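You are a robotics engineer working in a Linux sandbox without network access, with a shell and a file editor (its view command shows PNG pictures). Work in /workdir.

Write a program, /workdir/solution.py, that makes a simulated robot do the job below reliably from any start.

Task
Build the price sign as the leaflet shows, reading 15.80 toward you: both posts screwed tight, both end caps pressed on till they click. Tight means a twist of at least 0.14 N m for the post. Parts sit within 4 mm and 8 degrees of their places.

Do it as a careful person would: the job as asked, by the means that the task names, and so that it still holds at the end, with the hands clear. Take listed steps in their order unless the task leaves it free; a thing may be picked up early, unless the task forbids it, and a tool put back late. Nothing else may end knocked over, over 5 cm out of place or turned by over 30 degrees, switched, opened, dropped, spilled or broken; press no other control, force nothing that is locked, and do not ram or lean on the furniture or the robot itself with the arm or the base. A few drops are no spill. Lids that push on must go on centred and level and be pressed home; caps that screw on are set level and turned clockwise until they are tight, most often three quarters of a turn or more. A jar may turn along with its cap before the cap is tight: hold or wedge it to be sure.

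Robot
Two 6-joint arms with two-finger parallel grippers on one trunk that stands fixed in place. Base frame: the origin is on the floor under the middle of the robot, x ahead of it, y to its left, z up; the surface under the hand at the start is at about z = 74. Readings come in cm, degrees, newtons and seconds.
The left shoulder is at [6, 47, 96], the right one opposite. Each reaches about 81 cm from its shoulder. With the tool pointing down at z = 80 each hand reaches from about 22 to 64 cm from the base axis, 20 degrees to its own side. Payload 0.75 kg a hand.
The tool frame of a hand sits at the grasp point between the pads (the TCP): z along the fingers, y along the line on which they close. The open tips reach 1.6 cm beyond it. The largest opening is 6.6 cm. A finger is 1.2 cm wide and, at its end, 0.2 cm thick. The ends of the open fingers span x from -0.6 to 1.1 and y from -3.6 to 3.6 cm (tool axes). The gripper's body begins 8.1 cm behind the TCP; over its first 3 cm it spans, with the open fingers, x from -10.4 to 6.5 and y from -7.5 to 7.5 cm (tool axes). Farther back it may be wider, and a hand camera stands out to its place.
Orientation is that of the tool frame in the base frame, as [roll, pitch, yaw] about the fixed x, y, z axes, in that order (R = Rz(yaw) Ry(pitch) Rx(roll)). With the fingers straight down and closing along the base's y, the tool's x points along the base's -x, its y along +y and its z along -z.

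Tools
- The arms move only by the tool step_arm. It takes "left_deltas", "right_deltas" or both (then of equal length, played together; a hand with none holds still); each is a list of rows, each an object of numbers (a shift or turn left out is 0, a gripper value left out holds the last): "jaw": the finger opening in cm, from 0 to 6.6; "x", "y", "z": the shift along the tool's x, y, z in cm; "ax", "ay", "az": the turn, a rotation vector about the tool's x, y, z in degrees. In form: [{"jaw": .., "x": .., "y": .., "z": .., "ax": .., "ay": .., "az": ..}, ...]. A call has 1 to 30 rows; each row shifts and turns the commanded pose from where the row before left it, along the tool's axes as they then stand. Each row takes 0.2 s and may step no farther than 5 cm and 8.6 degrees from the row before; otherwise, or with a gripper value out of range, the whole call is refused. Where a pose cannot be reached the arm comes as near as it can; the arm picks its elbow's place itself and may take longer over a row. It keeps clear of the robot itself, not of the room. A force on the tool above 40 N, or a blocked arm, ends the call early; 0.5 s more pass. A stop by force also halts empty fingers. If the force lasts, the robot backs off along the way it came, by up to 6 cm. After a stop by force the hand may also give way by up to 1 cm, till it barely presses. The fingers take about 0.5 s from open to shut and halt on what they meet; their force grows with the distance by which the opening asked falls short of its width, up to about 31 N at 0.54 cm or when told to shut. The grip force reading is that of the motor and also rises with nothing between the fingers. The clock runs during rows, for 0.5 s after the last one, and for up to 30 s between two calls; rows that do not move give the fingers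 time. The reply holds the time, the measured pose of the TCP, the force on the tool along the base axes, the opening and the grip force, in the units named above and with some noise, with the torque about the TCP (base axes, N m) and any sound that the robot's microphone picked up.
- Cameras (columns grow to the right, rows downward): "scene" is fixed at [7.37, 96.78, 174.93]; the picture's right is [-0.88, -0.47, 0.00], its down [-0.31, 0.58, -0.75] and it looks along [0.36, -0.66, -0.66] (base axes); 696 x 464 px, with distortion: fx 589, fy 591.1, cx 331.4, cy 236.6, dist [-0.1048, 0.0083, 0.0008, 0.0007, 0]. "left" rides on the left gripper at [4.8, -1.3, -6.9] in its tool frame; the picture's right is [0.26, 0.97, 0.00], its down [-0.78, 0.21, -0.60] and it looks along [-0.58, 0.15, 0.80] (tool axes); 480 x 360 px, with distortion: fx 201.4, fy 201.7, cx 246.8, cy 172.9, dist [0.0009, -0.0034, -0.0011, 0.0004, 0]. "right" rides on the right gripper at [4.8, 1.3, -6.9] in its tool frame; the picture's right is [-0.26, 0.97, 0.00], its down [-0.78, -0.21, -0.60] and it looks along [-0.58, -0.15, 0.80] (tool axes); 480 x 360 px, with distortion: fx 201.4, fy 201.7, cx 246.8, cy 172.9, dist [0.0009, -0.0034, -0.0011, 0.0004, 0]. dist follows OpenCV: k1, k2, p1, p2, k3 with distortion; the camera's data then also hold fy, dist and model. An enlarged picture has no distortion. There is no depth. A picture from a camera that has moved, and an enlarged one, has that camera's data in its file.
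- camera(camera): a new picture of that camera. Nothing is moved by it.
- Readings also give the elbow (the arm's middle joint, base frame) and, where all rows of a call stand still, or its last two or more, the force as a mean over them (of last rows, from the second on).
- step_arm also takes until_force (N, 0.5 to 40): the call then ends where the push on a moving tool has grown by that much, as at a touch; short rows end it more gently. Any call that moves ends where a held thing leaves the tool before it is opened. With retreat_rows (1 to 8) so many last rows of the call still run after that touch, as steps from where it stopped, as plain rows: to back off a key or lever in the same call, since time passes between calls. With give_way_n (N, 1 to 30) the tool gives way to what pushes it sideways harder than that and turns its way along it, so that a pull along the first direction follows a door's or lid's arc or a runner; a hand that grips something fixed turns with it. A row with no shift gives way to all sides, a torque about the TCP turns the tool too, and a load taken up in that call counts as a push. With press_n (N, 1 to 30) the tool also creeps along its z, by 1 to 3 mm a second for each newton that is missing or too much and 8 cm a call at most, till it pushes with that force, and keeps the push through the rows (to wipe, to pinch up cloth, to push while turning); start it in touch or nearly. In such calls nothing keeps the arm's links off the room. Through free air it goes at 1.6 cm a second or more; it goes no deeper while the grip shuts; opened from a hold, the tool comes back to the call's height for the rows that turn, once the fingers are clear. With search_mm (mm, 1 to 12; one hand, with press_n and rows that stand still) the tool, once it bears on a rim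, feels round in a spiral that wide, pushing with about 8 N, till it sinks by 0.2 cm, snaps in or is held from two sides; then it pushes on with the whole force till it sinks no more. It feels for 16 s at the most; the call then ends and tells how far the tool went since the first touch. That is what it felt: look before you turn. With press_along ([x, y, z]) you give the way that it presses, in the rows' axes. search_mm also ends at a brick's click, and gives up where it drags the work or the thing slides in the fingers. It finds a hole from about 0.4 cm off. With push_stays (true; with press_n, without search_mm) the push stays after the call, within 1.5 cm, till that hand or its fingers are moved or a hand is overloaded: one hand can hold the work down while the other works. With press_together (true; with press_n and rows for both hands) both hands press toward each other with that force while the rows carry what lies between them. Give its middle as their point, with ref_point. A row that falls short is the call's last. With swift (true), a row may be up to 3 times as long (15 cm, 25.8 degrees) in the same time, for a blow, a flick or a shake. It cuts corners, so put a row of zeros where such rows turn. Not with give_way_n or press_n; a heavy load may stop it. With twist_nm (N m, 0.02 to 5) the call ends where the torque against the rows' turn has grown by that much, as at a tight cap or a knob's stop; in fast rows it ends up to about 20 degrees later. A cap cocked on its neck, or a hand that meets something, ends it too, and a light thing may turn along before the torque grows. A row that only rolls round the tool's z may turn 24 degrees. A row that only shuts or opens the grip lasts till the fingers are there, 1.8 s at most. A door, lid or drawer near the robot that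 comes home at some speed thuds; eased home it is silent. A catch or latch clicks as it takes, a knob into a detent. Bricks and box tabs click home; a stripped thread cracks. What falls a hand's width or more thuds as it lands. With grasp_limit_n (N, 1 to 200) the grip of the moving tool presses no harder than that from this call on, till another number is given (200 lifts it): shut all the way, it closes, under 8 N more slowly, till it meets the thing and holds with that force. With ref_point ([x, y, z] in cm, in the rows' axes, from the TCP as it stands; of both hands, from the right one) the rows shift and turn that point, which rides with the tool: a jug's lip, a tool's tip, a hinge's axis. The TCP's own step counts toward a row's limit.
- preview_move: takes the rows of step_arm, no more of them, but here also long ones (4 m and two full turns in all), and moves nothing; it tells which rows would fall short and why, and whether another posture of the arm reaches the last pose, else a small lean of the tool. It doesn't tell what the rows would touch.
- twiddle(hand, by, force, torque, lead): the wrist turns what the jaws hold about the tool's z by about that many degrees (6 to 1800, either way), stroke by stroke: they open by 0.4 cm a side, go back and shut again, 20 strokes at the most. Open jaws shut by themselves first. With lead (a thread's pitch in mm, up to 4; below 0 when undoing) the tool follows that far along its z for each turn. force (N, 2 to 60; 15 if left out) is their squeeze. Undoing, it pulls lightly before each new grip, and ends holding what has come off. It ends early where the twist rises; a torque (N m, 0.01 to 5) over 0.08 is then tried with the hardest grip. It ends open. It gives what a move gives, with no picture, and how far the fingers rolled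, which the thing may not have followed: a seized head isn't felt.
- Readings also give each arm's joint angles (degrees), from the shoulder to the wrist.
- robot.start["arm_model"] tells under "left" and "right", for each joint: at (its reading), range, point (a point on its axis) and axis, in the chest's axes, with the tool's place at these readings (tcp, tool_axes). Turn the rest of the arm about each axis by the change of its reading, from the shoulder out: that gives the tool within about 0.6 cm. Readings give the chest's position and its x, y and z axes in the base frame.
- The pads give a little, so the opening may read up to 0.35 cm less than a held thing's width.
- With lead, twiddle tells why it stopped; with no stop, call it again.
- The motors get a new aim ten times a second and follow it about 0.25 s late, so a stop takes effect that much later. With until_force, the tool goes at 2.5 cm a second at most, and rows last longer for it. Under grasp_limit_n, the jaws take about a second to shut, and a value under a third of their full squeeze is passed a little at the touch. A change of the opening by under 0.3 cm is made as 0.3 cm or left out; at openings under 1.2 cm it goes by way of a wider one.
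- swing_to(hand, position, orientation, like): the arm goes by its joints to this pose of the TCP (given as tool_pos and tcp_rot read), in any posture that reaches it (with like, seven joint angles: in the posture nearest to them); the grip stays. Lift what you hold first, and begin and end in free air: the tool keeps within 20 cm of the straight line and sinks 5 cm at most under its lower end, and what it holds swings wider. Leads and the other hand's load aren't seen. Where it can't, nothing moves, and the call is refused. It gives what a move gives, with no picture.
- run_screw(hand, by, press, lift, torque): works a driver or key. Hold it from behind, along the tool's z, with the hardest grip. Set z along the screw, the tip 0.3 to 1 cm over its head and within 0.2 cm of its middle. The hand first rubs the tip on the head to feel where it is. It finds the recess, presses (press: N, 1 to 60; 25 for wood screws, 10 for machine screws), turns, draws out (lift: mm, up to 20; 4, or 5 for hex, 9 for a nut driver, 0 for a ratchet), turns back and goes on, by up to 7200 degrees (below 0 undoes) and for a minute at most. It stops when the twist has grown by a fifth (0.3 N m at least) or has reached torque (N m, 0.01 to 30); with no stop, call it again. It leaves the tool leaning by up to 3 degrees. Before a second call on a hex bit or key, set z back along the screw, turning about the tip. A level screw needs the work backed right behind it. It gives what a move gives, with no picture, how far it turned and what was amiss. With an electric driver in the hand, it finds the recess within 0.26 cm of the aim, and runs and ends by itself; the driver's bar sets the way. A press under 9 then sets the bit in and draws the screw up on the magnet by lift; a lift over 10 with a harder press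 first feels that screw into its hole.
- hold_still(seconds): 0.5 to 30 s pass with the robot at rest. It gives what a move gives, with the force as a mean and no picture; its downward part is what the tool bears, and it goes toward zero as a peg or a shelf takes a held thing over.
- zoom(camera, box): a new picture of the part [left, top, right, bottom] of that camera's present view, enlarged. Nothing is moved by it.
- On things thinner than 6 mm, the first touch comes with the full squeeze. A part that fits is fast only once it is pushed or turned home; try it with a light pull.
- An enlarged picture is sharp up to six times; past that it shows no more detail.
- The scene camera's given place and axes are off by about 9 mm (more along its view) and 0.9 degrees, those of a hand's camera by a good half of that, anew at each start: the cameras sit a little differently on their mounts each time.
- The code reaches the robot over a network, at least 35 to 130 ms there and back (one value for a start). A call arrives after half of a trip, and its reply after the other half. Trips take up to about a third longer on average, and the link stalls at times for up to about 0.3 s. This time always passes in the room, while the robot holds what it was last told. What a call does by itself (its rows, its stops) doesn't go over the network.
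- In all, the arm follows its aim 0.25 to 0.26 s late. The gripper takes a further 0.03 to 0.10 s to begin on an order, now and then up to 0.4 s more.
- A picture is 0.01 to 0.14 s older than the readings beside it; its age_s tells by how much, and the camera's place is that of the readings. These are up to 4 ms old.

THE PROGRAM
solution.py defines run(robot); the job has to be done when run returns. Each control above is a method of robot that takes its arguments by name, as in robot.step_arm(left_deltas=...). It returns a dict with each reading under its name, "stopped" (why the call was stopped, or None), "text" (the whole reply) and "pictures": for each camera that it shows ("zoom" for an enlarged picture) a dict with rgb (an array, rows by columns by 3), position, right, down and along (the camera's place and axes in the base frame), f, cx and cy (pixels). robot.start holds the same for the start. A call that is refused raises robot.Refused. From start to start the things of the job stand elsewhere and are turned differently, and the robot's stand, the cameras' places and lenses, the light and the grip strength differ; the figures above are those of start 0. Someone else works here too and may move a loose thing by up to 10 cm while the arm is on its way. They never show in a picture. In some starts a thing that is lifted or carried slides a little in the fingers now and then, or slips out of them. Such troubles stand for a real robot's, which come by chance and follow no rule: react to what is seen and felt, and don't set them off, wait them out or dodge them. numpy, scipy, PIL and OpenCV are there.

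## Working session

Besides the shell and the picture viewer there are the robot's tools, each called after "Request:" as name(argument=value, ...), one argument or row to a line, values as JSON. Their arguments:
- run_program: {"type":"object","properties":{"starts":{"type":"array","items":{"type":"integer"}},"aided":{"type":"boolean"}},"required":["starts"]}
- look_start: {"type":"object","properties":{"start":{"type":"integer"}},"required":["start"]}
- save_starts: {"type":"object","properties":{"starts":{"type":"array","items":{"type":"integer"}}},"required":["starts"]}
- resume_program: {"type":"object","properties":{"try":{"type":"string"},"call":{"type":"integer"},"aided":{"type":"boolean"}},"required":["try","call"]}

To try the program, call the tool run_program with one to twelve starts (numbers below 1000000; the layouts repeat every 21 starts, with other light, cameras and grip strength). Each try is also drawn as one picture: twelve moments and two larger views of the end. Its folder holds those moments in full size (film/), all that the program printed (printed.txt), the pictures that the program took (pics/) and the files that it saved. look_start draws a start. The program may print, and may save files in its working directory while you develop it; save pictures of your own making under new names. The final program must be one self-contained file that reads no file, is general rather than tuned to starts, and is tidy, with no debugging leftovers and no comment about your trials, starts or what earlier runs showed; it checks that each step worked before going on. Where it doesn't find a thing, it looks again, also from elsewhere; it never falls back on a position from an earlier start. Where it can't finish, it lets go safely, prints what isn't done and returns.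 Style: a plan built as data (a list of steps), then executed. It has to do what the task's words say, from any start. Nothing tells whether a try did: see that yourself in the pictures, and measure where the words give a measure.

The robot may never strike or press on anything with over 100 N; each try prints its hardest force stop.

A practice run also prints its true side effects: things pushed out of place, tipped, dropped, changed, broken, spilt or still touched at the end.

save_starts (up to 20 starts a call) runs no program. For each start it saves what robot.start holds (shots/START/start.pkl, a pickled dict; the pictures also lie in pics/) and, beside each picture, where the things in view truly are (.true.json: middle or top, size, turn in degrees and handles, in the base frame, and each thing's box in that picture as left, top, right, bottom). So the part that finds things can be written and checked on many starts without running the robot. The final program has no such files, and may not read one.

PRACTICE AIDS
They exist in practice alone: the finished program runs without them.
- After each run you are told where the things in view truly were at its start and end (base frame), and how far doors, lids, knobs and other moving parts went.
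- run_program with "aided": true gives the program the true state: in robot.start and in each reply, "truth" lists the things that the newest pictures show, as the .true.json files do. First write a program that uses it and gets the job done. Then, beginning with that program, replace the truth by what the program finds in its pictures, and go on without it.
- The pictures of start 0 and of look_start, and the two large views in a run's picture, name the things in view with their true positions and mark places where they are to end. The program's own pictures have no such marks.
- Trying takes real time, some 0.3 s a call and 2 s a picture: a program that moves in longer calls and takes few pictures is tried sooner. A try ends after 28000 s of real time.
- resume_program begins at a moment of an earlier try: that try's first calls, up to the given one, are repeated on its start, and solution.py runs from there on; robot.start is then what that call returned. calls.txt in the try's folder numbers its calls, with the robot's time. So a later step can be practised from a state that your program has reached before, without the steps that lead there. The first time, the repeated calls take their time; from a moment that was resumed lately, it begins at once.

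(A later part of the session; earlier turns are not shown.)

```bash
cd /workdir; cat src/a_geometry.py src/b_shapes.py src/c_kinematics.py
```

```text
"""Builds the price sign: posts, frame, price tiles, top rail, end caps and offer card.

Every part has a model that is fitted to the edges in the cameras' pictures. One Kalman filter holds the
poses of the parts together with the errors of the arms and cameras, so each picture also calibrates the
robot. Lengths are in cm, angles in degrees unless a comment says otherwise.
"""
import itertools
from collections import namedtuple

import cv2
import numpy as np
from scipy.spatial.transform import Rotation

TABLE = 74.0
X, Y, Z = np.eye(3)


class Trouble(Exception):
    """A step did not come out as it should."""


# ---------------------------------------------------------------- geometry

def unit(v):
    v = np.asarray(v, float)
    return v / (np.linalg.norm(v, axis=-1, keepdims=True) + 1e-12)


def soft(x, lo, hi):
    return np.clip((x - lo) / (hi - lo), 0, 1)


def skew(v):
    return np.array([[0.0, -v[2], v[1]], [v[2], 0.0, -v[0]], [-v[1], v[0], 0.0]])


def pose(p=(0, 0, 0), R=np.eye(3)):
    p, R = np.asarray(p, float), np.asarray(R, float)
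    T = np.zeros(np.broadcast_shapes(p.shape[:-1], R.shape[:-2]) + (4, 4))
    T[..., :3, :3], T[..., :3, 3], T[..., 3, 3] = R, p, 1
    return T


def turn(axis, degrees):
    """The pose turned about an axis through the origin; degrees may be an array."""
    a, K = np.radians(degrees)[..., None, None], skew(unit(axis))
    return pose(R=np.eye(3) + np.sin(a) * K + (1 - np.cos(a)) * (K @ K))


def inv(T):
    R = np.swapaxes(T[..., :3, :3], -1, -2)
    return pose(-(R @ T[..., :3, 3:])[..., 0], R)


def apply(T, P):
    return np.asarray(P, float) @ T[:3, :3].T + T[:3, 3]


def twist(T):
    """A pose as a shift and a rotation vector in radians."""
    return np.r_[T[:3, 3], Rotation.from_matrix(T[:3, :3]).as_rotvec()]


def untwist(v):
    return pose(v[:3], Rotation.from_rotvec(v[3:]).as_matrix())


def adjoint(T):
    R = T[:3, :3]
    return np.block([[R, skew(T[:3, 3]) @ R], [np.zeros((3, 3)), R]])


def apart(A, B):
    """The distance and the angle between two poses."""
    v = twist(inv(A) @ B)
    return np.linalg.norm(v[:3]), np.degrees(np.linalg.norm(v[3:]))


def between(A, B, shares):
    v = twist(inv(A) @ B)
    return np.array([A @ untwist(v * s) for s in shares])


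def angle(a, b):
    return np.degrees(np.arccos(np.clip((unit(a) * unit(b)).sum(-1), -1, 1)))


def heading(T):
    return np.degrees(np.arctan2(T[..., 1, 0], T[..., 0, 0]))


def aligning(a, b):
    """The least turn that takes direction a to direction b."""
    axis = np.cross(a, b)
    return turn(axis if np.linalg.norm(axis) > 1e-9 else np.cross(a, (0.6, 0.48, 0.64)), angle(a, b))


def about(point, T):
    return pose(point) @ T @ pose(-np.asarray(point, float))


def slack(cm=0, degrees=0):
    """How far a pose may be off, along and about its own axes."""
    return np.r_[np.broadcast_to(cm, 3), np.radians(np.broadcast_to(degrees, 3))].astype(float)
from a_geometry import *
# ---------------------------------------------------------------- shapes

def slab(length, width, z0, z1, x=0.0, y=0.0):
    ends = (x - length / 2, x + length / 2, y - width / 2, y + width / 2)
    return (*ends, z0), (*ends, z1)


def pocket(length, width, wall, z0, z1, x=0.0, y=0.0):
    return ([slab(length + 2 * wall, wall, z0, z1, x, y + s * (width + wall) / 2) for s in (-1, 1)]
            + [slab(wall, width, z0, z1, x + s * (length + wall) / 2, y) for s in (-1, 1)])


class Shape:
    """A body of one colour, made of blocks, turned pieces and the rims of holes.

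    A block lies between two level rectangles (x0, x1, y0, y1, z), a turned piece is (x, y, [(z, radius), ...])
    and a hole is (x, y, z, radius, +1 or -1 for the side it opens to). Bulk, if given, is a coarser list of
    blocks for collision checks.
    """

    def __init__(self, colour, blocks=(), lathes=(), holes=(), bulk=None, step=0.2):
        self.colour, self.lathes = colour, lathes
        self.rods = np.array([(x, y, z0, z1, (r0 + r1) / 2) for x, y, outline in lathes
                              for (z0, r0), (z1, r1) in zip(outline, outline[1:]) if z1 > z0]).reshape(-1, 5)
        corners = [self.corners(block) for block in blocks]
        self.planes = np.array([self.faces(c) for c in corners]).reshape(-1, 6, 4)
        rings = [[self.ring(x, y, z, r, 20) for z, r in outline] for x, y, outline in lathes]
        self.hulls = [c.reshape(8, 3) for c in corners] + [np.vstack(pair) for r in rings for pair in zip(r, r[1:])]
        points = np.vstack(self.hulls)
        self.low, self.high = points.min(0), points.max(0)
        self.middle = (self.low + self.high) / 2
        self.box = np.array(list(itertools.product(*zip(self.low, self.high))))
        solid = [self.corners(block).reshape(8, 3) for block in bulk or blocks]
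        self.solids = np.array([np.r_[(c.min(0) + c.max(0)) / 2, np.ptp(c, axis=0) / 2, 0] for c in solid]
                               + [(x, y, (z0 + z1) / 2, 0, 0, (z1 - z0) / 2, r) for x, y, z0, z1, r in self.rods])
        self.edges = self.trace(corners, holes, step)
        skin = np.vstack([self.edges[:, :3]] + [self.ring(x, y, z, r, 12) for x, y, z0, z1, r in self.rods
                                                for z in np.arange(z0 + 1, z1, 1.0)])
        self.skin, self.footing = (skin[np.unique(np.round(skin / size), axis=0, return_index=True)[1]] for size in (0.9, 2.2))

    @staticmethod
    def corners(block):
        return np.array([[[(r[i], r[2 + j], r[4]) for r in block] for j in (0, 1)] for i in (0, 1)], float)

    @staticmethod
    def ring(x, y, z, r, count):
        a = np.linspace(0, 2 * np.pi, count, endpoint=False)
        return np.c_[x + r * np.cos(a), y + r * np.sin(a), np.full(count, z)]

    @staticmethod
    def faces(c):
        planes = []
        for axis, side in itertools.product(range(3), (0, 1)):
            f = c.take(side, axis)
            n = unit(np.cross(f[1, 1] - f[0, 0], f[1, 0] - f[0, 1]))
            n *= np.sign(n @ (f.mean((0, 1)) - c.mean((0, 1, 2))))
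            planes.append(np.r_[n, n @ f[0, 0]])
        return planes

    def trace(self, corners, holes, step):
        """Points on the edges: place, tangent, the normals of the two faces, and whether the edge is a crease."""
        straight, curved = [], []
        for c, planes in zip(corners, self.planes):
            for k, si, sj in itertools.product(range(3), (0, 1), (0, 1)):
                i, j = [a for a in range(3) if a != k]
                a, b = np.moveaxis(c, k, 2)[si, sj]
                n = max(2, int(np.linalg.norm(b - a) / step))
                rest = np.r_[unit(b - a), planes[2 * i + si, :3], planes[2 * j + sj, :3]]
                straight += [np.r_[a + (b - a) * (m + 0.5) / n, rest] for m in range(n)]
        for x, y, outline in self.lathes:
            closed = [(outline[0][0], 0), *outline, (outline[-1][0], 0)]
            for (z0, r0), (z, r), (z1, r1) in zip(closed, closed[1:], closed[2:]):
                for u in self.ring(0, 0, 0, 1, max(16, int(r * 9 / step))):
                    curved.append(np.r_[(x, y, z) + r * u, np.cross(Z, u),
                                        unit(u * (z - z0) - Z * (r - r0)), unit(u * (z1 - z) - Z * (r1 - r))])
        E = np.array(straight + curved)
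        around = [self.inside(E[:, :3] + 0.02 * (a * E[:, 6:9] + b * E[:, 9:])) for a, b in ((1, -1), (-1, 1), (1, 1))]
        filled = np.sum(around, axis=0)
        real = (filled == 2) | np.where(np.arange(len(E)) < len(straight), filled == 0, ~around[2])
        rims = [np.r_[(x, y, z) + r * u, np.cross(Z, u), s * Z, s * Z, 2]
                for x, y, z, r, s in holes for u in self.ring(0, 0, 0, 1, 24)]
        return np.vstack([np.c_[E, filled == 2][real]] + rims)

    def inside(self, P):
        hit = (np.einsum('pi,bfi->pbf', P, self.planes[..., :3]) < self.planes[..., 3]).all(2).any(1)
        for x, y, z0, z1, r in self.rods:
            hit |= (np.hypot(P[:, 0] - x, P[:, 1] - y) < r) & (P[:, 2] > z0) & (P[:, 2] < z1)
        return hit

    def distance(self, P):
        """Signed distance of points from the body's bulk."""
        d = np.abs(P[:, None] - self.solids[:, :3]) - self.solids[:, 3:6]
        flat = (np.linalg.norm(np.maximum(d[..., :2], 0), axis=2) + np.minimum(d[..., :2].max(2), 0) - self.solids[:, 6])
        d = np.stack([flat, d[..., 2]])
        return (np.linalg.norm(np.maximum(d, 0), axis=0) + np.minimum(d.max(0), 0)).min(1)

    def first_hit(self, c, D, shrink=0.0):
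        """For rays c + t D: the least t at which they meet the body."""
        D = np.where(np.abs(D) < 1e-9, 1e-9, D)
        a, b = (self.low - c) / D, (self.high - c) / D
        near = np.minimum(a, b).max(1) < np.maximum(a, b).min(1)
        out, D = np.full(len(D), np.inf), D[near]
        if not len(D):
            return out
        normals = self.planes[..., :3].reshape(-1, 3)
        rate = (D @ normals.T + 1e-12).reshape(len(D), -1, 6)
        t = (self.planes[..., 3] - shrink - self.planes[..., :3] @ c) / rate
        spans = [(np.where(rate < 0, t, -np.inf).max(2), np.where(rate > 0, t, np.inf).min(2))]
        for x, y, z0, z1, r in self.rods:
            o = c[:2] - (x, y)
            A, B = (D[:, :2] ** 2).sum(1), D[:, :2] @ o
            s = np.sqrt(np.maximum(B * B - A * (o @ o - (r - 2 * shrink) ** 2), 0))
            a, b = (z0 + shrink - c[2]) / D[:, 2], (z1 - shrink - c[2]) / D[:, 2]
            spans.append((np.maximum((-B - s) / A, np.minimum(a, b))[:, None],
                          np.minimum((-B + s) / A, np.maximum(a, b))[:, None]))
        enter, leave = (np.hstack(ends) for ends in zip(*spans))
        out[near] = np.where((enter < leave) & (enter > 0), enter, np.inf).min(1)
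        return out

    def seen_from(self, c):
        """The edge points that face a camera at c: place, tangent, outward direction, whether on the outline."""
        E = self.edges
        to = unit(c - E[:, :3])
        f1, f2 = (to * E[:, 6:9]).sum(1), (to * E[:, 9:12]).sum(1)
        outline = (np.minimum(f1, f2) < 0) & (E[:, 12] == 0)
        out = [np.c_[E[:, :6], E[:, 6:9] + E[:, 9:12], outline][(np.maximum(f1, f2) > 0.05) | (E[:, 12] == 1)]]
        for x, y, profile in self.lathes:
            far, bearing = np.hypot(c[0] - x, c[1] - y) + 1e-6, np.arctan2(c[1] - y, c[0] - x)
            for (z0, r0), (z1, r1) in zip(profile, profile[1:]):
                k = (r0 + (r1 - r0) / (z1 - z0) * (c[2] - z0)) / far if z1 - z0 > 0.15 else 1
                for a in (bearing + np.arccos(k), bearing - np.arccos(k)) if abs(k) < 1 else ():
                    u = np.array([np.cos(a), np.sin(a), 0])
                    p0, p1 = (x, y, z0) + r0 * u, (x, y, z1) + r1 * u
                    n = max(2, int((z1 - z0) / 0.12))
                    places = p0 + (np.arange(n)[:, None] + 0.5) / n * (p1 - p0)
                    out.append(np.c_[places, np.tile(np.r_[unit(p1 - p0), u, 1], (n, 1))])
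        return np.vstack(out)


# A part's own axes: x along the reading direction, z up, the origin in the middle of its underside.
STUD_X, PIN_X = 9.0, 13.7
BASE_TOP, POST_TOP, BEAM_TOP, POCKET_TOP, UPRIGHT_TOP, RAIL_TOP = 1.4, 8.0, 2.2, 3.6, 8.5, 1.4
RACK_SLOTS = [(x, y) for y in (-3.5, 3.5) for x in (-8.1, -2.7, 2.7, 8.1)]
SLOT_X = [-6.45 + 4.3 * i for i in range(5)]
RACK_TOP, STAND_TOP = 0.5, 0.4

BASE = Shape('black', [slab(27, 10, 0, 1.2), (slab(27, 10, 0, 1.2)[1], slab(26.6, 9.6, 0, BASE_TOP)[1])])
STUD = Shape('metal', lathes=[(0, 0, [(0, 0.4), (0.95, 0.4), (1.1, 0.28)])], step=0.1)
POST = Shape('metal', lathes=[(0, 0, [(0, 1.25), (POST_TOP, 1.25), (POST_TOP, 0.6), (9.3, 0.6), (9.6, 0.4)])],
             holes=[(0, 0, 0, 0.45, -1)])
CAP = Shape('black', lathes=[(0, 0, [(0, 1.1), (1.8, 1.1), (2.2, 0.65)])], step=0.12)
TILE = Shape('yellow', [slab(3.6, 1.0, 0, 6.2)])
CARD = Shape('white', [slab(18, 0.5, 0, 7.5)])
FLASH = Shape('yellow', [slab(6, 0.04, 0, 7.5, -6, -0.26)])
STAND = Shape('grey', [slab(15, 3.6, 0, STAND_TOP)] + [slab(11, 0.6, STAND_TOP, 2.0, y=s * 0.65) for s in (-1, 1)])
RACK = Shape('grey', [slab(23.2, 10.8, 0, RACK_TOP)]
             + [b for x, y in RACK_SLOTS for b in pocket(3.8, 1.2, 0.25, RACK_TOP, 1.7, x, y)],
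             bulk=[slab(23.2, 10.8, 0, RACK_TOP)] + [slab(20.6, 1.7, 0, 1.7, y=y) for y in (-3.5, 3.5)], step=0.3)
FRAME = Shape('red', [slab(29, 2.8, 0, BEAM_TOP), slab(4.0, 1.0, BEAM_TOP, 8.35, -10.8)]
              + [slab(1.3, 2.4, BEAM_TOP, UPRIGHT_TOP, s * PIN_X) for s in (-1, 1)]
              + [slab(21.5, 0.22, BEAM_TOP, POCKET_TOP, SLOT_X[2], s * 0.74) for s in (-1, 1)]
              + [slab(0.55, 1.26, BEAM_TOP, POCKET_TOP, x + 2.15) for x in SLOT_X[:4]]
              + [slab(0.2, 1.26, BEAM_TOP, POCKET_TOP, SLOT_X[2] + s * 10.65) for s in (-1, 1)],
              lathes=[(s * PIN_X, 0, [(UPRIGHT_TOP, 0.4), (10.7, 0.4), (11.1, 0.22)]) for s in (-1, 1)])
RAIL = Shape('red', [slab(29.4, 2.8, 0, RAIL_TOP)] + pocket(18.25, 0.7, 0.25, RAIL_TOP, 2.8),
             holes=[(s * PIN_X, 0, RAIL_TOP, 0.47, 1) for s in (-1, 1)])
LEAFLET = Shape('white', [((-21, 21, 0, 0.4, 0), (-21, 21, 15.1, 15.5, 26.3))], step=0.5,
                bulk=[slab(42, 19 - y, 0, (y + 1.5) * 1.74, y=(19 + y) / 2) for y in np.arange(0, 15, 1.5)])
from b_shapes import *
# ---------------------------------------------------------------- the arms' kinematics and bulk

UPPER_ARM, FOREARM, HAND = np.array([5.955, 0, 30.0]), 30.0, 19.98
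LEAST, MOST = np.array([-120, -80, 20, -150, 12, -170]), np.array([120, 68, 155, 150, 122, 170])
DOWN = turn(Y, 180)
TIP = np.array([0.3, 0, 1.6])
OPEN = 6.6
# Sections of a finger: x from and to, inner and outer face beyond half the opening, z.
FINGER = np.array([(-2.2, 2.0, 0.7, 2.8, -7.3), (-2.85, 2.9, 0.6, 2.75, -5.2), (-2.36, 1.92, 0.47, 2.5, -3.7),
                   (-1.8, 1.68, 0.37, 2.1, -2.6), (-0.93, 1.25, 0.2, 1.13, -0.6), (-0.18, 0.8, 0.0, 0.15, 1.6)])
PALM = Shape('black', [slab(5.2, 15.2, -9.9, -7.3, 0.3), slab(5.3, 4.8, -20, -9.9, -0.6), slab(7.8, 4.8, -13.8, -9.7, -7.8)])
LIMB = Shape('black', lathes=[(0, 0, [(-3, 4.2), (32, 4.2)])], step=2)
PEDESTAL = Shape('black', lathes=[(0, 0, [(-22, 9), (3, 9)])], step=2)


def finger_shape(side, sections):
    rows = [(x0, x1, *sorted((side * a, side * b)), z) for x0, x1, a, b, z in sections]
    return Shape('black', list(zip(rows, rows[1:])), step=0.08)


def hand_spheres(jaw):
    """Spheres (x, y, z, radius) that cover the gripper, with a margin that grows away from the tips."""
    spheres = [(x, y, -8.6, 2.0) for x in (-1, 1.6) for y in np.linspace(-6.3, 6.3, 7)]
    spheres += [(5.2, 0, -8.2, 2.6), (-1.3, 0, -11.5, 3.8), (-5.5, 0, -12, 2.8), (-9.3, -0.9, -11.7, 2.8),
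                (-9.3, 0.9, -11.7, 2.8), (0, 0, -15, 3.8)]
    for z in (1.6, 1.0, 0.3, -0.5, -1.4, -2.3, -3.2, -4.2, -5.2, -6.4):
        x0, x1, inner, outer = (np.interp(z, FINGER[:, 4], FINGER[:, k]) for k in range(4))
        spheres += [(x, side * (jaw / 2 + u), z, 0.12 + 0.05 * (1.6 - z)) for side in (-1, 1)
                    for u in (inner, outer) for x in np.linspace(x0, x1, 2 if z > 0 else 3)]
    return np.array(spheres)


class Chain:
    """The joints of one arm. Angles and poses may be arrays of them."""

    def __init__(self, side):
        self.sign = 1 if side == 'left' else -1
        self.shoulder = np.array([6.0, 47.0 * self.sign, 96.0])
        self.sense = np.array([-self.sign, 1, 1, -self.sign, 1, -self.sign])

    def frames(self, q):
        """The poses of the upper arm, the forearm, the wrist and the tool."""
        a = np.moveaxis(q * self.sense, -1, 0)
        upper = pose(self.shoulder) @ turn(Z, a[0]) @ turn(Y, a[1])
        fore = upper @ pose(UPPER_ARM) @ turn(Y, a[2])
        wrist = fore @ pose(FOREARM * Z) @ turn(Z, a[3]) @ turn(Y, a[4])
        return upper, fore, wrist, wrist @ pose(HAND * Z) @ turn(Z, a[5])

    def tool(self, q):
        return self.frames(q)[3]

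    def screws(self, q):
        """The tool's twist in the base frame for each degree of each joint."""
        upper, fore, wrist, _ = self.frames(q)
        axes = np.array([Z, upper[:3, 1], upper[:3, 1], fore[:3, 2], wrist[:3, 1], wrist[:3, 2]]) * self.sense[:, None]
        points = np.array([upper[:3, 3]] * 2 + [fore[:3, 3]] + [wrist[:3, 3]] * 3)
        return np.radians(np.c_[np.cross(points, axes), axes].T)

    def loads(self, q):
        """Roughly the torques, in N m, with which gravity turns the joints."""
        upper, fore, hand = (np.sin(np.radians(a)) for a in (q[..., 1] + 11, q[..., 1] + q[..., 2], self.pitch(q)))
        out = np.zeros(np.shape(q))
        out[..., 2] = 4.3 * fore + 0.9 * hand
        out[..., 1] = 7.3 * upper + out[..., 2]
        out[..., 4] = 0.9 * hand
        return out

    @staticmethod
    def pitch(q):
        return q[..., 1] + q[..., 2] + q[..., 4] * np.cos(np.radians(q[..., 3]))

    def solve(self, T):
        """The joint angles for a pose of the tool; not a number where it is too far."""
        w = T[..., :3, 3] - HAND * T[..., :3, 2] - self.shoulder
        upper, lean = np.linalg.norm(UPPER_ARM), np.arctan2(UPPER_ARM[0], UPPER_ARM[2])
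        c = ((w ** 2).sum(-1) - upper ** 2 - FOREARM ** 2) / (2 * upper * FOREARM)
        bend = np.arccos(np.where(np.abs(c) <= 1, c, np.nan))
        rise = np.arctan2(np.hypot(w[..., 0], w[..., 1]), w[..., 2])
        a = np.degrees([np.arctan2(w[..., 1], w[..., 0]),
                        rise - np.arctan2(FOREARM * np.sin(bend), upper + FOREARM * np.cos(bend)) - lean, bend + lean])
        M = turn(Y, -a[1] - a[2]) @ turn(Z, -a[0]) @ T
        b = np.degrees([np.arctan2(M[..., 1, 2], M[..., 0, 2]), np.arccos(np.clip(M[..., 2, 2], -1, 1)),
                        np.arctan2(M[..., 2, 1], -M[..., 2, 0])])
        return np.stack([*a, *b], -1) * self.sense


def joint_room(q):
    """How far the nearest joint is from the end of its working range; negative beyond it."""
    return np.nan_to_num(np.minimum(q - LEAST, MOST - q).min(-1), nan=-99.0)
```

```bash
cd /workdir; cat src/d_belief.py src/e_vision.py
```

```text
from c_kinematics import *
# ---------------------------------------------------------------- what is believed of the world

class Node:
    """A pose, in the base frame or on another node, with or without a shape."""

    def __init__(self, name, T=np.eye(4), shape=None, parent=None):
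        self.name, self.T, self.shape, self.parent, self.slot = name, T, shape, parent, None

    @property
    def world(self):
        return self.T if self.parent is None else self.parent.world @ self.T

    @property
    def at(self):
        return self.world[:3, 3]

    @property
    def middle(self):
        return apply(self.world, self.shape.middle)

    def rides_on(self, other):
        return self is other or self.parent is not None and self.parent.rides_on(other)

    def own_rates(self):
        return adjoint(self.world)

    def shift(self, step):
        self.T = self.T @ untwist(step)


class Linkage(Node):
    """The end of an arm: its joint readings, corrected for each joint's offset and its sag under load."""

    def __init__(self, chain, parent):
        super().__init__('linkage', parent=parent)
        self.chain, self.errors, self.q = chain, np.zeros(12), np.zeros(6)

    def error_at(self, q):
        return self.errors[:6] + self.errors[6:] * self.chain.loads(q)

    def read(self, q):
        self.q = q
        self.T = pose(-self.chain.shoulder) @ self.chain.tool(q + self.error_at(q))

    def own_rates(self):
        screws = adjoint(self.parent.world @ pose(-self.chain.shoulder)) @ self.chain.screws(self.q)
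        return np.c_[screws, screws * self.chain.loads(self.q)]

    def shift(self, step):
        self.errors = self.errors + step
        self.read(self.q)


class Belief:
    """The joint covariance of the nodes' errors."""

    def __init__(self):
        self.cov, self.nodes = np.zeros((0, 0)), []

    def add(self, node, spread):
        node.slot = slice(len(self.cov), len(self.cov) + len(spread))
        self.cov = np.pad(self.cov, (0, len(spread)))
        self.nodes.append(node)
        self.loosen(node, spread)
        return node

    def loosen(self, node, spread, axes=None):
        """Lets a node be off by more, along the given axes (a pose in the base frame) or its own."""
        A = np.diag(spread) if axes is None else adjoint(inv(node.world) @ axes) * spread
        self.cov[node.slot, node.slot] += A @ A.T

    def fade(self, node, share):
        self.cov[node.slot] *= share
        self.cov[:, node.slot] *= share

    def pin(self, node, T, parent, spread, axes=None):
        """Sets a node's pose anew and forgets what was known of it."""
        node.T, node.parent = T, parent
        self.fade(node, 0.0)
        self.loosen(node, spread, axes)

    def rates(self, node):
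        """How a node's pose changes with the errors, as twists in the base frame."""
        D = np.zeros((6, len(self.cov)))
        while node is not None:
            if node.slot:
                D[:, node.slot] = node.own_rates()
            node = node.parent
        return D

    def relative(self, node, other):
        return adjoint(inv(node.world)) @ (self.rates(node) - self.rates(other))

    def doubt(self, node, other):
        """The standard deviations of a node's pose against another's."""
        D = self.relative(node, other)
        return np.sqrt(np.abs(np.diag(D @ self.cov @ D.T)))

    def attach(self, node, parent):
        """Lets a node ride on another from now on."""
        F = np.eye(len(self.cov))
        F[node.slot] = self.relative(node, parent)
        self.cov = F @ self.cov @ F.T
        node.T, node.parent = node.world if parent is None else inv(parent.world) @ node.world, parent

    def constrain(self, node, other, T, axes, spread):
        """Takes in that a node has the pose T, to within spread along the given axes, against another node."""
        used = np.isfinite(spread)
        A = adjoint(inv(axes) @ node.world)
        H, miss = (A @ self.relative(node, other))[used], (A @ twist(inv(node.world) @ T))[used]
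        gain = self.cov @ H.T @ np.linalg.inv(H @ self.cov @ H.T + np.diag(spread[used] ** 2))
        self.correct(gain @ miss)
        self.cov = self.cov - gain @ H @ self.cov

    def correct(self, step):
        for node in self.nodes:
            if np.abs(step[node.slot]).max() > 1e-7:
                node.shift(step[node.slot])

    def save(self):
        return self.cov.copy(), [(node, dict(vars(node))) for node in self.nodes]

    def restore(self, saved):
        self.cov = saved[0].copy()
        for node, values in saved[1]:
            vars(node).update(values)
from d_belief import *
# ---------------------------------------------------------------- fitting models to pictures

def likeness(colour, c):
    """How much colours, given against the table's, look like a part's: from 0 to 1."""
    r, g, b = c[..., 0], c[..., 1], c[..., 2]
    top = np.maximum(np.maximum(r, g), b) + 0.02
    if colour == 'red':
        return soft((r - np.maximum(g, b)) / top, 0.22, 0.45)
    if colour == 'yellow':
        return soft((np.minimum(r, g) - b) / top, 0.2, 0.4) * soft(g / top, 0.45, 0.6)
    vivid = 1 - np.minimum(np.minimum(r, g), b) / top
    plain = np.maximum(1 - soft(vivid, 0.3, 0.5), 1 - soft(top, 0.15, 0.25))
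    if colour == 'black':
        return plain * (1 - soft(top, 0.42, 0.62))
    if colour == 'grey':
        return plain * (1 - soft(top, 0.65, 0.85))
    return plain


def table_colour(rgb):
    c = rgb[::4, ::4].reshape(-1, 3).astype(np.float32)
    c = c[c.min(1) > 0.6 * c.max(1)]
    if len(c) < 50:
        return np.full(3, 170.0, np.float32)
    light = c.sum(1)
    return np.median(c[light >= 0.8 * np.percentile(light, 90)], axis=0)


class View:
    """A picture without distortion, its colours against the table's, and the node of its camera."""

    def __init__(self, colours, f, centre, camera, blind=None):
        self.raw, self.f, self.centre, self.camera = colours, f, np.asarray(centre), camera
        self.colours = cv2.GaussianBlur(colours, (0, 0), 0.7)
        self.h, self.w = colours.shape[:2]
        self.blind = np.zeros((self.h, self.w), np.uint8) if blind is None else blind

    def scaled(self, k):
        if k >= 1:
            return self
        small, blind = (cv2.resize(m, None, fx=k, fy=k, interpolation=cv2.INTER_AREA) for m in (self.raw, self.blind))
        return View(small, self.f * k, (self.centre + 0.5) * k - 0.5, self.camera, blind)

    def project(self, P):
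        C = apply(inv(self.camera.world), P)
        return self.f * C[..., :2] / np.maximum(C[..., 2:], 0.3) + self.centre, C[..., 2]

    def rays(self, uv):
        d = (np.asarray(uv, float) - self.centre) / self.f
        return np.concatenate([d, np.ones(d.shape[:-1] + (1,))], -1) @ self.camera.world[:3, :3].T

    def on_level(self, uv, z):
        d, c = self.rays(uv), self.camera.at
        return c + d * (z - c[2]) / np.minimum(d[..., 2:], -1e-3)

    def sample(self, uv):
        uv = uv.astype(np.float32)
        return cv2.remap(self.colours, uv[..., 0], uv[..., 1], cv2.INTER_LINEAR, borderMode=cv2.BORDER_REPLICATE)

    def open_at(self, uv, margin=3):
        ok = (uv > margin).all(-1) & (uv[..., 0] < self.w - 1 - margin) & (uv[..., 1] < self.h - 1 - margin)
        ij = np.where(ok[..., None], uv, 0).round().astype(int)
        return ok & (self.blind[ij[..., 1], ij[..., 0]] == 0)

    def shows(self, body):
        uv, z = self.project(apply(body.world, body.shape.box))
        return z.max() > 1 and (uv.max(0) > 0).all() and (uv.min(0) < (self.w, self.h)).all()

    def paint(self, mask, shape, T, grow=0.0, origin=(0, 0)):
        """Fills a body's silhouette, grown by so many cm, into a mask."""
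        for hull in shape.hulls:
            uv, z = self.project(apply(T, hull))
            if z.max() > 0.3:
                outline = cv2.convexHull(((uv - origin).clip(-2e4, 2e4) * 8).astype(np.int32))
                cv2.fillConvexPoly(mask, outline, 255, cv2.LINE_8, 3)
                if grow:
                    cv2.polylines(mask, [outline], True, 255, int(2 * grow * self.f / max(z.mean(), 6)) + 2, cv2.LINE_8, 3)
        return mask

    def colour_map(self, colour):
        m = likeness(colour, self.colours)
        return m * (1 - soft(self.colours.mean(2), 0.6, 0.95)) if colour == 'metal' else m


class Edges:
    """The points of a body's edges that a view should show, about gap pixels apart."""

    def __init__(self, view, body, others, gap=4.0, most=300):
        self.view, self.body = view, body
        W, eye = body.world, view.camera.at
        S = body.shape.seen_from(apply(inv(W), eye))
        P = apply(W, S[:, :3])
        uv, z = view.project(P)
        tangent, outward = (view.project(P + 0.02 * S[:, k:k + 3] @ W[:3, :3].T)[0] - uv for k in (3, 6))
        n = unit(tangent[:, ::-1] * (1, -1))
        n *= np.sign((outward * n).sum(1) + 1e-9)[:, None]
        keep = np.flatnonzero(view.open_at(uv) & (z > 1.5) & (np.linalg.norm(tangent, axis=1) * z / view.f > 0.004))
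        cells = np.c_[np.floor(uv[keep] / gap), np.round(n[keep] * 1.2), S[keep, 9]] @ (1, 1e3, 1e6, 1e7, 1e8)
        keep = keep[np.unique(cells, return_index=True)[1]]
        keep = keep[::len(keep) // (3 * most) + 1]
        free, outer = np.ones(len(keep), bool), S[keep, 9] > 0
        beside = view.rays(uv[keep] + 2.5 * n[keep]) * z[keep, None]
        for other in {body, *others} if len(keep) else ():
            back = inv(other.world)
            rays = np.vstack([P[keep] - eye, beside]) @ back[:3, :3].T
            direct, past = other.shape.first_hit(apply(back, eye), rays, 0.015).reshape(2, -1)
            free &= (direct > 1) & ((other is body) | (past > 1 - 0.3 / z[keep]))
            if other.shape.colour == body.shape.colour:
                outer &= np.isinf(past)
        stride = free.sum() // most + 1
        keep, self.outer = keep[free][::stride], outer[free][::stride]
        self.local, self.uv, self.n, self.depth = S[keep, :3], uv[keep], n[keep], z[keep]

    def peaks(self, reach):
        """The best few edges in the picture along each normal: their offsets in pixels, and their weights."""
        view, colour, outer = self.view, self.body.shape.colour, self.outer[:, None]
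        uv = self.uv[:, None] + np.arange(-reach - 3, reach + 4)[:, None] * self.n[:, None]
        lines = [view.sample(uv + k * (self.n[:, None, ::-1] * (-1, 1))) for k in (-1.5, 0, 1.5)]
        c = sum(lines) / 3
        step = np.linalg.norm(c[:, 4:-2] - c[:, 2:-4], axis=2)
        across = np.linalg.norm((lines[2] - lines[0])[:, 3:-3], axis=2) * 2 / 3
        strength = step / np.sqrt(3) / (0.25 + c[:, 3:-3].mean(2))
        like = likeness(colour if colour in ('red', 'yellow') else 'plain', c)
        within, without = like[:, :-6], like[:, 6:]
        if colour in ('metal', 'white'):
            fits = within * np.where(outer, 1.0, 0.5 * without)
        elif colour in ('black', 'grey'):
            darker = soft(c[:, 6:].max(2) / (c[:, :-6].max(2) + 0.01), 0.95, 1.3)
            fits = within * np.where(outer, darker, 0.4 * without * (1 - soft(c[:, 6:].max(2), 0.65, 0.85)))
        else:
            fits = within * np.where(outer, 1 - 0.85 * without, 0.5 * without)
        good = (fits * soft(step / (across + 1e-3), 1.0, 2.5) * view.open_at(uv[:, 3:-3], 1)
                * soft(strength, 0.02, 0.1 if colour in ('metal', 'white') else 0.16))
        a, b, c = strength[:, :-2], strength[:, 1:-1], strength[:, 2:]
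        weight = np.where((b > a) & (b >= c), good[:, 1:-1], 0)
        where = (np.arange(1 - reach, reach) + 0.5 * (a - c) / np.minimum(a - 2 * b + c, -1e-6)).clip(-reach, reach)
        best = np.argsort(-weight * (1 - 0.3 * np.abs(where) / reach), axis=1)[:, :4]
        return np.take_along_axis(where, best, 1), np.take_along_axis(weight, best, 1)

    def rates(self, n):
        """How far the points have moved along directions n, and how that changes with a twist of the body."""
        view = self.view
        P = apply(self.body.world, self.local)
        uv, z = view.project(P)
        g = np.c_[n * view.f, -(n * (uv - view.centre)).sum(1)] / z[:, None] @ view.camera.world[:3, :3].T
        return ((uv - self.uv) * n).sum(1), np.c_[g, np.cross(P, g)]

    def agreement(self):
        """The share of the outline that lies on an edge in the picture; None where too little of it shows."""
        if self.outer.sum() < 8:
            return None
        where, weight = self.peaks(4)
        close = np.abs(where) < 1.2 + 0.03 * self.view.f / self.depth[:, None]
        return float(np.minimum(2 * (weight * close).max(1), 1)[self.outer].mean())


def rough_alignment(belief, view, bodies, others):
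    """Searches the likeliest errors for the best overlay; returns them and the pixels they may still be off by."""
    sets = [e for e in (Edges(view, body, others, 5.0, 100) for body in bodies) if e.outer.sum() > 3]
    if not sets:
        return np.zeros(len(belief.cov)), 4.0
    eye = belief.rates(view.camera)
    J = np.concatenate([np.stack([e.rates(np.tile(d, (len(e.n), 1)))[1][e.outer] for d in np.eye(2)], 1)
                        @ (belief.rates(e.body) - eye) for e in sets])
    values, vectors = np.linalg.eigh(belief.cov)
    root = vectors * np.sqrt(values.clip(0))
    _, sizes, modes = np.linalg.svd(J.reshape(-1, len(root)) @ root, full_matrices=False)
    sizes, modes = sizes[:6] / np.sqrt(len(J)), root @ modes[:6].T
    if sizes[0] < 2.5:
        return np.zeros(len(root)), max(3.5 * sizes[0], 4.0)
    step = 2.5
    while np.prod(2 * np.round(3 * sizes / step) + 1) > 5000:
        step *= 1.15
    ticks = [np.arange(-n, n + 1) * step / (size + 1e-9) for size, n in zip(sizes, np.round(3 * sizes / step))]
    grid = np.array(list(itertools.product(*ticks)))
    k, moves, start = min(1.0, 2.0 / step), J @ modes, 0
    small, score = view.scaled(k), np.zeros(len(grid))
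    seen = cv2.erode((small.blind == 0).astype(np.uint8), np.ones((3, 3)))
    for colour, group in itertools.groupby(sets, lambda e: e.body.shape.colour):
        uv, n = np.concatenate([np.stack([e.uv, e.n])[:, e.outer] for e in group], 1)
        at = ((uv + 0.5 + np.einsum('pdm,gm->gpd', moves[start:start + len(uv)], grid)) * k - 0.5).astype(np.float32)
        m = cv2.GaussianBlur(small.colour_map(colour), (0, 0), 1.0)
        gx, gy = (cv2.remap(cv2.Sobel(m, cv2.CV_32F, 1 - a, a) * seen / 2, at, None, cv2.INTER_LINEAR) for a in (0, 1))
        score += np.clip(-(n[:, 0] * gx + n[:, 1] * gy) - np.abs(n[:, 0] * gy - n[:, 1] * gx), 0, 0.8).sum(1)
        start += len(uv)
    return modes @ grid[np.argmax((score + 0.01) * np.exp(-0.015 * (grid ** 2).sum(1)))], 2.2 * step


def fit(belief, view, bodies, others):
    """Corrects the belief so that the bodies lie on the picture's edges; returns how well each of them does."""
    x, reach = rough_alignment(belief, view, bodies, others)
    belief.correct(x)
    reaches = [reach]
    while reaches[-1] > 4.5 or len(reaches) < 2:
        reaches.append(max(reaches[-1] / 2, 4))
    for reach in reaches:
        small = view.scaled(9 / reach)
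        reach = int(min(reach, 9) + 0.5)
        sets = [e for e in (Edges(small, body, others) for body in bodies) if len(e.uv) > 3]
        found = [e.peaks(reach) for e in sets]
        eye = belief.rates(view.camera)
        links = [belief.rates(e.body) - eye for e in sets]
        for width in np.geomspace(reach / 2, max(reach / 5, 0.8), 4):
            A, b = np.zeros_like(belief.cov), np.zeros(len(x))
            for e, (where, weight), D in zip(sets, found, links):
                now, J = e.rates(e.n)
                gap = where - now[:, None]
                w = weight * np.exp(-0.5 * (gap / width) ** 2)
                total = w.sum(1)
                miss = (w * gap).sum(1) / (total + 1e-9)
                noise = 0.2 + 0.4 * width ** 2 + (0.025 * small.f / e.depth) ** 2
                w = total / (total + 0.3) * np.where(e.outer, 1.0, 0.5) / noise / (1 + len(now) / 30)
                A += D.T @ (J.T @ (J * w[:, None])) @ D
                b += D.T @ (J.T @ (w * miss))
            cov = np.linalg.solve(np.eye(len(x)) + belief.cov @ A, belief.cov)
            step = cov @ (b + A @ x) - x
            belief.correct(step)
            x = x + step
    belief.cov = (cov + cov.T) / 2
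    marks = {body: Edges(view, body, others).agreement() for body in bodies}
    return {body: mark for body, mark in marks.items() if mark is not None}
```

```bash
cd /workdir; cat src/f_arm.py src/g_cell.py
```

```text
from e_vision import *
# ---------------------------------------------------------------- moving an arm

PLAY = slack(0.08, 0.25)


def camera_pose(picture):
    axes = np.c_[picture['right'], picture['down'], picture['along']]
    return pose(picture['position'], Rotation.from_matrix(axes).as_matrix())


class Arm:
    """One arm: its nodes in the belief, its readings and its motion."""

    def __init__(self, robot, belief, side):
        self.robot, self.belief, self.side, self.chain = robot, belief, side, Chain(side)
        self.mount = belief.add(Node('shoulder', pose(self.chain.shoulder)), slack(0.3, 0.25))
        self.linkage = belief.add(Linkage(self.chain, self.mount), [1.3] * 6 + [0, 0.06, 0.1, 0, 0.3, 0])
        self.tool = belief.add(Node('tool', shape=PALM, parent=self.linkage), PLAY)
        self.fingers = [Node('finger', shape=finger_shape(s, FINGER), parent=self.tool) for s in (-1, 1)]
        self.tips = [Node('tip', shape=finger_shape(s, FINGER[-2:]), parent=self.tool) for s in (-1, 1)]
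        self.limbs = [Node('limb', shape=LIMB), Node('limb', shape=LIMB), Node('pedestal', self.mount.T, PEDESTAL)]
        self.bodies = [self.tool, *self.fingers, *self.limbs]
        self.held = self.measured = None
        self.margin = 5.0  # how far the hand may be from where it is believed to be
        self.read(robot.start)
        self.aim = self.q
        mounting = inv(self.measured) @ camera_pose(robot.start['pictures'][side])
        self.camera = belief.add(Node(side, mounting, parent=self.tool), slack(0.5, 0.5))

    def read(self, reply):
        R = Rotation.from_euler('xyz', reply[self.side + '_tcp_rot'], degrees=True).as_matrix()
        T = pose(reply[self.side + '_tool_pos'], R)
        if self.measured is not None:
            distance, turned = apart(self.measured, T)
            kept = np.exp(-distance / 25 - turned / 60)
            self.tool.T = untwist(kept * twist(self.tool.T))
            self.belief.fade(self.tool, kept)
            self.belief.loosen(self.tool, PLAY * np.sqrt(1 - kept ** 2))
        rounded, exact = np.delete(reply[self.side + '_joint angles'], 2), self.chain.solve(T)
        self.measured, self.q = T, exact if np.abs(exact - rounded).max() < 1 else rounded
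        self.jaw, self.force = reply[self.side + '_gripper_width'], np.array(reply[self.side + '_ft_force'])
        self.linkage.read(self.q)
        for s, finger, tip in zip((-1, 1), self.fingers, self.tips):
            finger.T = tip.T = pose(s * self.jaw / 2 * Y)
        upper, fore = self.frames(self.q)[:2]
        self.limbs[0].T, self.limbs[1].T = upper @ aligning(Z, UPPER_ARM), fore

    def frames(self, q):
        """Where the upper arm, the forearm and the tool truly are at these readings."""
        upper, fore, _, tool = self.chain.frames(q + self.linkage.error_at(q))
        mount = self.mount.T @ pose(-self.chain.shoulder)
        return mount @ upper, mount @ fore, mount @ tool @ self.tool.T

    def solve(self, T):
        """The readings at which the tool truly has this pose."""
        q = self.chain.solve(pose(self.chain.shoulder) @ inv(self.mount.T) @ T @ inv(self.tool.T))
        return q - self.linkage.error_at(q)

    def lags(self, q):
        """By how much the command has to lead a joint against gravity and friction: going down, and going up."""
        loads = self.chain.loads(q)
        sag = -(loads + (0, 3.5, 0, 0, 0, 0)) * (0, 0.11, 0.09, 0, 0.1, 0)
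        friction = (0.14, 0.19, 0.2, 0.13, 0.18, 0.15) + np.abs(loads) * (0, 0.105, 0.055, 0, 0, 0)
        return np.array([sag - friction, sag + friction])

    def rows(self, aims):
        rows, A = [], self.chain.tool(self.aim)
        for B in self.chain.tool(np.array(aims)):
            distance, turned = apart(A, B)
            count = int(max(distance / 4.8, turned / 8.4)) + 1
            for C in between(A, B, np.arange(1, count + 1) / count):
                v = twist(inv(A) @ C)
                rows.append(dict(zip(('x', 'y', 'z', 'ax', 'ay', 'az'), map(float, np.r_[v[:3], np.degrees(v[3:])]))))
                A = C
        return rows

    def call(self, control, **arguments):
        reply = getattr(self.robot, control)(**arguments)
        self.read(reply)
        return reply

    def step(self, rows, **options):
        return self.call('step_arm', **{self.side + '_deltas': rows}, **options)

    def send(self, aims, jaw=None):
        rows = self.rows(aims)
        if jaw is not None:
            rows[0]['jaw'] = float(jaw)
        for i in range(0, len(rows), 30):
            stopped = self.step(rows[i:i + 30])['stopped']
            if stopped:
                self.anchor()
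                raise Trouble(f'the {self.side} arm was stopped: {stopped}')
        self.aim = aims[-1]

    def anchor(self):
        """Gives the arm an absolute command where it stands, so that later rows start from a known pose."""
        self.aim = self.q + self.lags(self.q).mean(0)
        T = self.chain.tool(self.aim)
        self.call('swing_to', hand=self.side, position=T[:3, 3].tolist(), like=np.insert(self.aim, 2, 0).tolist(),
                  orientation=Rotation.from_matrix(T[:3, :3]).as_euler('xyz', degrees=True).tolist())

    def aims_for(self, path):
        aims, lag = [], self.aim - self.q
        for before, q in zip([self.q, *path], path):
            down, up = self.lags(q)
            lag = np.where(q - before > 0.01, up, np.where(q - before < -0.01, down, lag))
            aims.append(q + lag)
        return aims

    def paced(self, waypoints, pace):
        """A path through joint waypoints in steps of at most pace cm, slower at both ends."""
        fine = np.vstack([np.linspace(a, b, 20, endpoint=False) for a, b in zip([self.q, *waypoints], waypoints)]
                         + [waypoints[-1]])
        T = self.chain.tool(fine)
        D = inv(T[:-1]) @ T[1:]
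        turned = np.degrees(np.arccos(np.clip((np.trace(D, axis1=1, axis2=2) - 2) / 2, -1, 1)))
        cost = np.max([np.linalg.norm(D[:, :3, 3], axis=1) / pace, turned / 6.5, np.abs(np.diff(fine, axis=0)).max(1) / 8], 0)
        clock = np.r_[0, np.cumsum(cost + 1e-9)]
        count = int(clock[-1]) + 2
        speed = np.minimum(np.minimum(np.arange(1, count + 1), np.arange(count, 0, -1)), 2.0)
        ticks = np.cumsum(speed) / speed.sum() * clock[-1]
        return np.stack([np.interp(ticks, clock, column) for column in fine.T], 1)

    def follow(self, waypoints, pace=3.5, jaw=None):
        path = self.paced(waypoints, pace)
        aims = self.aims_for(path)
        self.send(aims + aims[-1:], jaw)
        return path

    def line(self, T, start=None):
        """Joint waypoints along a straight line of the tool."""
        start = self.tool.world if start is None else start
        distance, turned = apart(start, T)
        count = int(max(distance / 1.5, turned / 6)) + 1
        return self.solve(between(start, T, np.arange(1, count + 1) / count))

    def glide(self, T, pace=1.2):
        waypoints = self.line(T)
        if joint_room(waypoints).min() < -4 or np.abs(np.diff([self.q, *waypoints], axis=0)).max() > 40:
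            raise Trouble(f'the {self.side} arm cannot go straight there')
        self.follow(waypoints, pace)

    def nudge(self, T, gain=0.85):
        """One correction toward a nearby pose, with the friction of joints that turn back partly taken up."""
        miss, (down, up) = self.solve(T) - self.q, self.lags(self.q)
        if not np.abs(miss).max() < 15:
            raise Trouble(f'the {self.side} arm cannot reach that pose')
        lag = np.clip(self.aim - self.q, down - 0.8, up + 0.8)
        middle, half = (up + down) / 2, (up - down) / 2 * (0.5, 0.75, 0.3, 0.5, 0.5, 0.5)
        dead = np.array([0.05, 0.06, 0.06, 0.12, 0.12, 0.15])
        lag = np.where(miss > dead, np.maximum(lag, middle + half), np.where(miss < -dead, np.minimum(lag, middle - half), lag))
        self.send([self.q + lag + gain * miss])

    def settle(self, T, within=0.07, height=0.15, tries=5):
        for _ in range(tries):
            miss = T[:3, 3] - self.tool.at
            if np.hypot(*miss[:2]) < within and abs(miss[2]) < height and apart(T, self.tool.world)[1] < 7 * within:
                break
            self.nudge(T)

    def grip(self, jaw, **options):
        self.step([{'jaw': float(jaw)}], **options)
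from f_arm import *
from scipy.sparse.csgraph import shortest_path
# ---------------------------------------------------------------- the workplace: looking and finding a way

ON_TABLE = np.array([1, 1, 0, 0, 0, 1])
PARK = np.array([-60.0, -45, 140, 0, 70, 0])
SIGHT = unit((0, -0.42, 1))  # a direction in which a hand's camera sees past the fingers


class TableMap:
    """A plan of the table in squares of half a cm, with the squares that have been seen to be table."""

    def __init__(self):
        self.points = np.stack(np.meshgrid(np.arange(10, 95, 0.5), np.arange(-70, 70, 0.5), TABLE, indexing='ij'), -1)[:, :, 0]
        self.known = np.zeros(self.points.shape[:2], np.uint8)

    def squares(self, P):
        return ((P[..., :2] - self.points[0, 0, :2]) * 2).round().astype(np.int32).clip(0, np.subtract(self.known.shape, 1))

    def at(self, values, P):
        return values[tuple(np.moveaxis(self.squares(P), -1, 0))]

    def note(self, view):
        uv, z = view.project(self.points)
        c = view.sample(uv)
        self.known |= view.open_at(uv) & (z > 1) & (c.min(2) > 0.6) & (c.min(2) > 0.8 * c.max(2))

    def from_edge(self):
        inner = cv2.morphologyEx(self.known, cv2.MORPH_OPEN, np.ones((7, 7)))
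        rim = max(cv2.findContours(inner, cv2.RETR_EXTERNAL, cv2.CHAIN_APPROX_SIMPLE)[0], key=cv2.contourArea)
        table = cv2.fillConvexPoly(np.zeros_like(inner), cv2.convexHull(rim), 1)
        return cv2.distanceTransform(np.pad(table, 1), cv2.DIST_L2, 5)[1:-1, 1:-1] / 2

    def from_outlines(self, clouds):
        """The distance of each square from the nearest of these clouds of points, seen from above."""
        free = np.ones_like(self.known)
        for cloud in clouds:
            cv2.fillConvexPoly(free, cv2.convexHull(self.squares(cloud)[:, ::-1].copy()), 0)
        return cv2.distanceTransform(free, cv2.DIST_L2, 5) / 2


class Cell:
    """The robot and the things on the table."""

    def __init__(self, robot):
        self.robot, self.belief, self.things, self.table = robot, Belief(), [], TableMap()
        self.lenses = robot.start['pictures']
        self.scene = self.belief.add(Node('scene', camera_pose(self.lenses['scene'])), slack((0.7, 0.7, 1.2), 0.9))
        self.arms = self.left, self.right = [Arm(robot, self.belief, side) for side in ('left', 'right')]
        self.random = np.random.default_rng(0)

    def other(self, arm):
        return self.right if arm is self.left else self.left

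    def bodies_of(self, *nodes):
        return [body for body in self.things if any(body.rides_on(node) for node in nodes)]

    def picture(self, camera, point=None, radius=0.0, fingers_hide=True):
        """A view from a camera: all of it, or enlarged to so many cm round a point."""
        lens = self.lenses[camera.name]
        size = np.array(lens['rgb'].shape[1::-1], float)
        middle, half = size / 2, size / 2
        if point is not None:
            p = apply(inv(camera.world), point)
            ray = p[:2] / max(p[2], 1)
            middle = lens['f'] * ray * (1 + lens['dist'][0] * (ray @ ray)) + (lens['cx'], lens['cy'])
            half = half * np.clip(radius * lens['f'] / max(p[2], 1) / half[1], 1 / 6, 1)
            middle = middle.clip(half, size - half)
        box = np.r_[middle - half, middle + half].tolist()
        shot = self.robot.zoom(camera=camera.name, box=box)['pictures']['zoom']
        view = View(shot['rgb'] / table_colour(shot['rgb']), shot['f'], (shot['cx'], shot['cy']), camera)
        for arm in self.arms:
            own = camera is arm.camera
            for body in (arm.fingers if fingers_hide else ()) if own else arm.bodies:
                if view.shows(body):
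                    view.paint(view.blind, body.shape, body.world, 0.1 if own else 0.8)
        return view

    def outlines(self, but):
        return [apply(body.world, body.shape.skin) for body in self.things if not body.rides_on(but)]

    def take_in(self, view, bodies=None):
        """Fits the things in a view; returns how well each agrees. Those that don't are left out of the fit."""
        others = [body for body in self.things if view.shows(body)]
        bodies = [body for body in others if bodies is None or body in bodies]
        before = self.belief.save()
        marks = fit(self.belief, view, bodies, others)
        if any(mark < 0.4 for mark in marks.values()):
            self.belief.restore(before)
            trusted = [body for body, mark in marks.items() if mark >= 0.4]
            if 2 * len(trusted) >= len(marks):
                marks.update(fit(self.belief, view, trusted, others))
        return marks

    def look(self, camera, point=None, radius=0.0, bodies=None):
        return self.take_in(self.picture(camera, point, radius), bodies)

    def clearance(self, arm, q, jaw, load=None, skip=(), tips=1.0):
        """For each posture, the least gap of the arm (and of load, points in the tool's frame) to anything.

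        The gaps of the fingers' ends, which have to come close, count tips times.
        """
        q = np.atleast_2d(q)
        upper, fore, tool = arm.frames(q)
        hand = hand_spheres(jaw)
        if load is not None:
            hand = np.vstack([hand, np.c_[load, np.full(len(load), 0.2)]])
        limb = np.linspace(6, 30, 7)[:, None] * Z
        P = np.concatenate([points @ T[:, :3, :3].transpose(0, 2, 1) + T[:, None, :3, 3]
                            for T, points in ((tool, hand[:, :3]), (fore, limb))], 1)
        radii = np.r_[hand[:, 3], np.full(len(limb), 4.0)]
        weights, radii = np.where(radii < 0.3, tips, 1.0), radii + arm.margin
        gaps = ((P[..., 2] - radii - TABLE) * weights).min(1)
        low, high = (P - radii[:, None]).min(1) - 3, (P + radii[:, None]).max(1) + 3
        for body in self.things + self.other(arm).bodies + arm.limbs[2:]:
            if body.rides_on(arm.tool) or any(body.rides_on(node) for node in skip):
                continue
            W, shape = body.world, body.shape
            corners = apply(W, shape.box)
            near = np.flatnonzero((low < corners.max(0)).all(1) & (high > corners.min(0)).all(1))
            local = apply(inv(W), P[near])
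            i, j = np.nonzero((np.abs(local - shape.middle) - (shape.high - shape.middle)).max(2) < radii + 3)
            if len(i):
                np.minimum.at(gaps, near[i], (shape.distance(local[i, j]) - radii[j]) * weights[j])
        return np.minimum(gaps, 3.0)

    def load_of(self, arm):
        if arm.held is None:
            return None
        return apply(inv(arm.tool.world) @ arm.held.world, arm.held.shape.skin)

    def route(self, arm, goal, jaw):
        """Joint waypoints to a posture that keep clear of everything."""
        load = self.load_of(arm)
        ends = np.array([arm.q, goal])
        least = np.minimum(self.clearance(arm, ends, jaw, load) - 0.25, 1.5)
        mixed = [arm.q + (goal - arm.q) * share for share in (0, 0.5, 1)]
        stops = [q + (0, -up, bend, 0, 0, 0) for q in mixed for up, bend in ((6, 0), (14, 0), (25, 10), (45, 30))]
        stops += [mixed[k % 3] + (0, -25, 15, 0, 0, 0) + self.random.normal(size=6) * (20, 15, 20, 30, 25, 50) for k in range(40)]
        stops = np.clip(stops, LEAST, MOST)
        stops = np.vstack([ends, stops[self.clearance(arm, stops, jaw, load) > 2]])
        spans = np.linalg.norm((stops[:, None] - stops) * (1, 1, 0.8, 0.4, 0.4, 0.25), axis=2)
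        lengths, checked = spans + 5, set()
        while True:
            before = shortest_path(lengths, indices=0, return_predecessors=True)[1]
            if before[1] < 0:
                raise Trouble(f'the {arm.side} arm finds no free way')
            way = [1]
            while way[0]:
                way.insert(0, before[way[0]])
            legs = [leg for leg in zip(way, way[1:]) if leg not in checked]
            if not legs:
                return stops[way[1:]]
            for a, b in legs:
                qs = np.linspace(stops[a], stops[b], int(spans[a, b] / 1.2) + 3)
                away = np.linalg.norm((qs[:, None] - ends) * (1, 1, 0.8, 0.4, 0.4, 0.25), axis=2)
                checked.add((a, b))
                if (self.clearance(arm, qs, jaw, load) < np.minimum((least + 0.15 * away).min(1), 1.5)).any():
                    lengths[a, b] = lengths[b, a] = 0

    def go(self, arm, goal, jaw=None):
        """Takes an arm to a posture; jaw is the opening to take on the way."""
        waypoints = self.route(arm, goal, arm.jaw if jaw is None else max(arm.jaw, jaw))
        arm.follow(waypoints, 3.5 if arm.held is None else 2.5, jaw)

    def park(self, arm):
        if np.abs(arm.q - PARK).max() > 5:
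            self.go(arm, PARK)

    def vantages(self, arm, point, distance):
        """Postures from which an arm's camera has a free view of a point, and how far the tool leans in each."""
        out = point - arm.chain.shoulder
        lean, side, roll = np.array(list(itertools.product(range(-10, 70, 10), (-20, 0, 20), range(0, 360, 30))), float).T
        R = turn(Z, np.degrees(np.arctan2(out[1], out[0]))) @ turn(Y, -lean) @ turn(X, side) @ turn(Z, roll) @ DOWN
        eye = R @ arm.camera.T
        sight = distance * eye[:, :3, :3] @ SIGHT
        q = arm.solve(pose(point - eye[:, :3, 3] - sight) @ R)
        good = joint_room(q) > 4
        for body in self.things:
            back = inv(body.world)
            good &= ~(np.abs(body.shape.first_hit(apply(back, point), -sight @ back[:3, :3].T) * distance - 13) < 10)
        good[good] = self.clearance(arm, q[good], OPEN) > 2
        return q[good], np.hypot(lean, side)[good]
```

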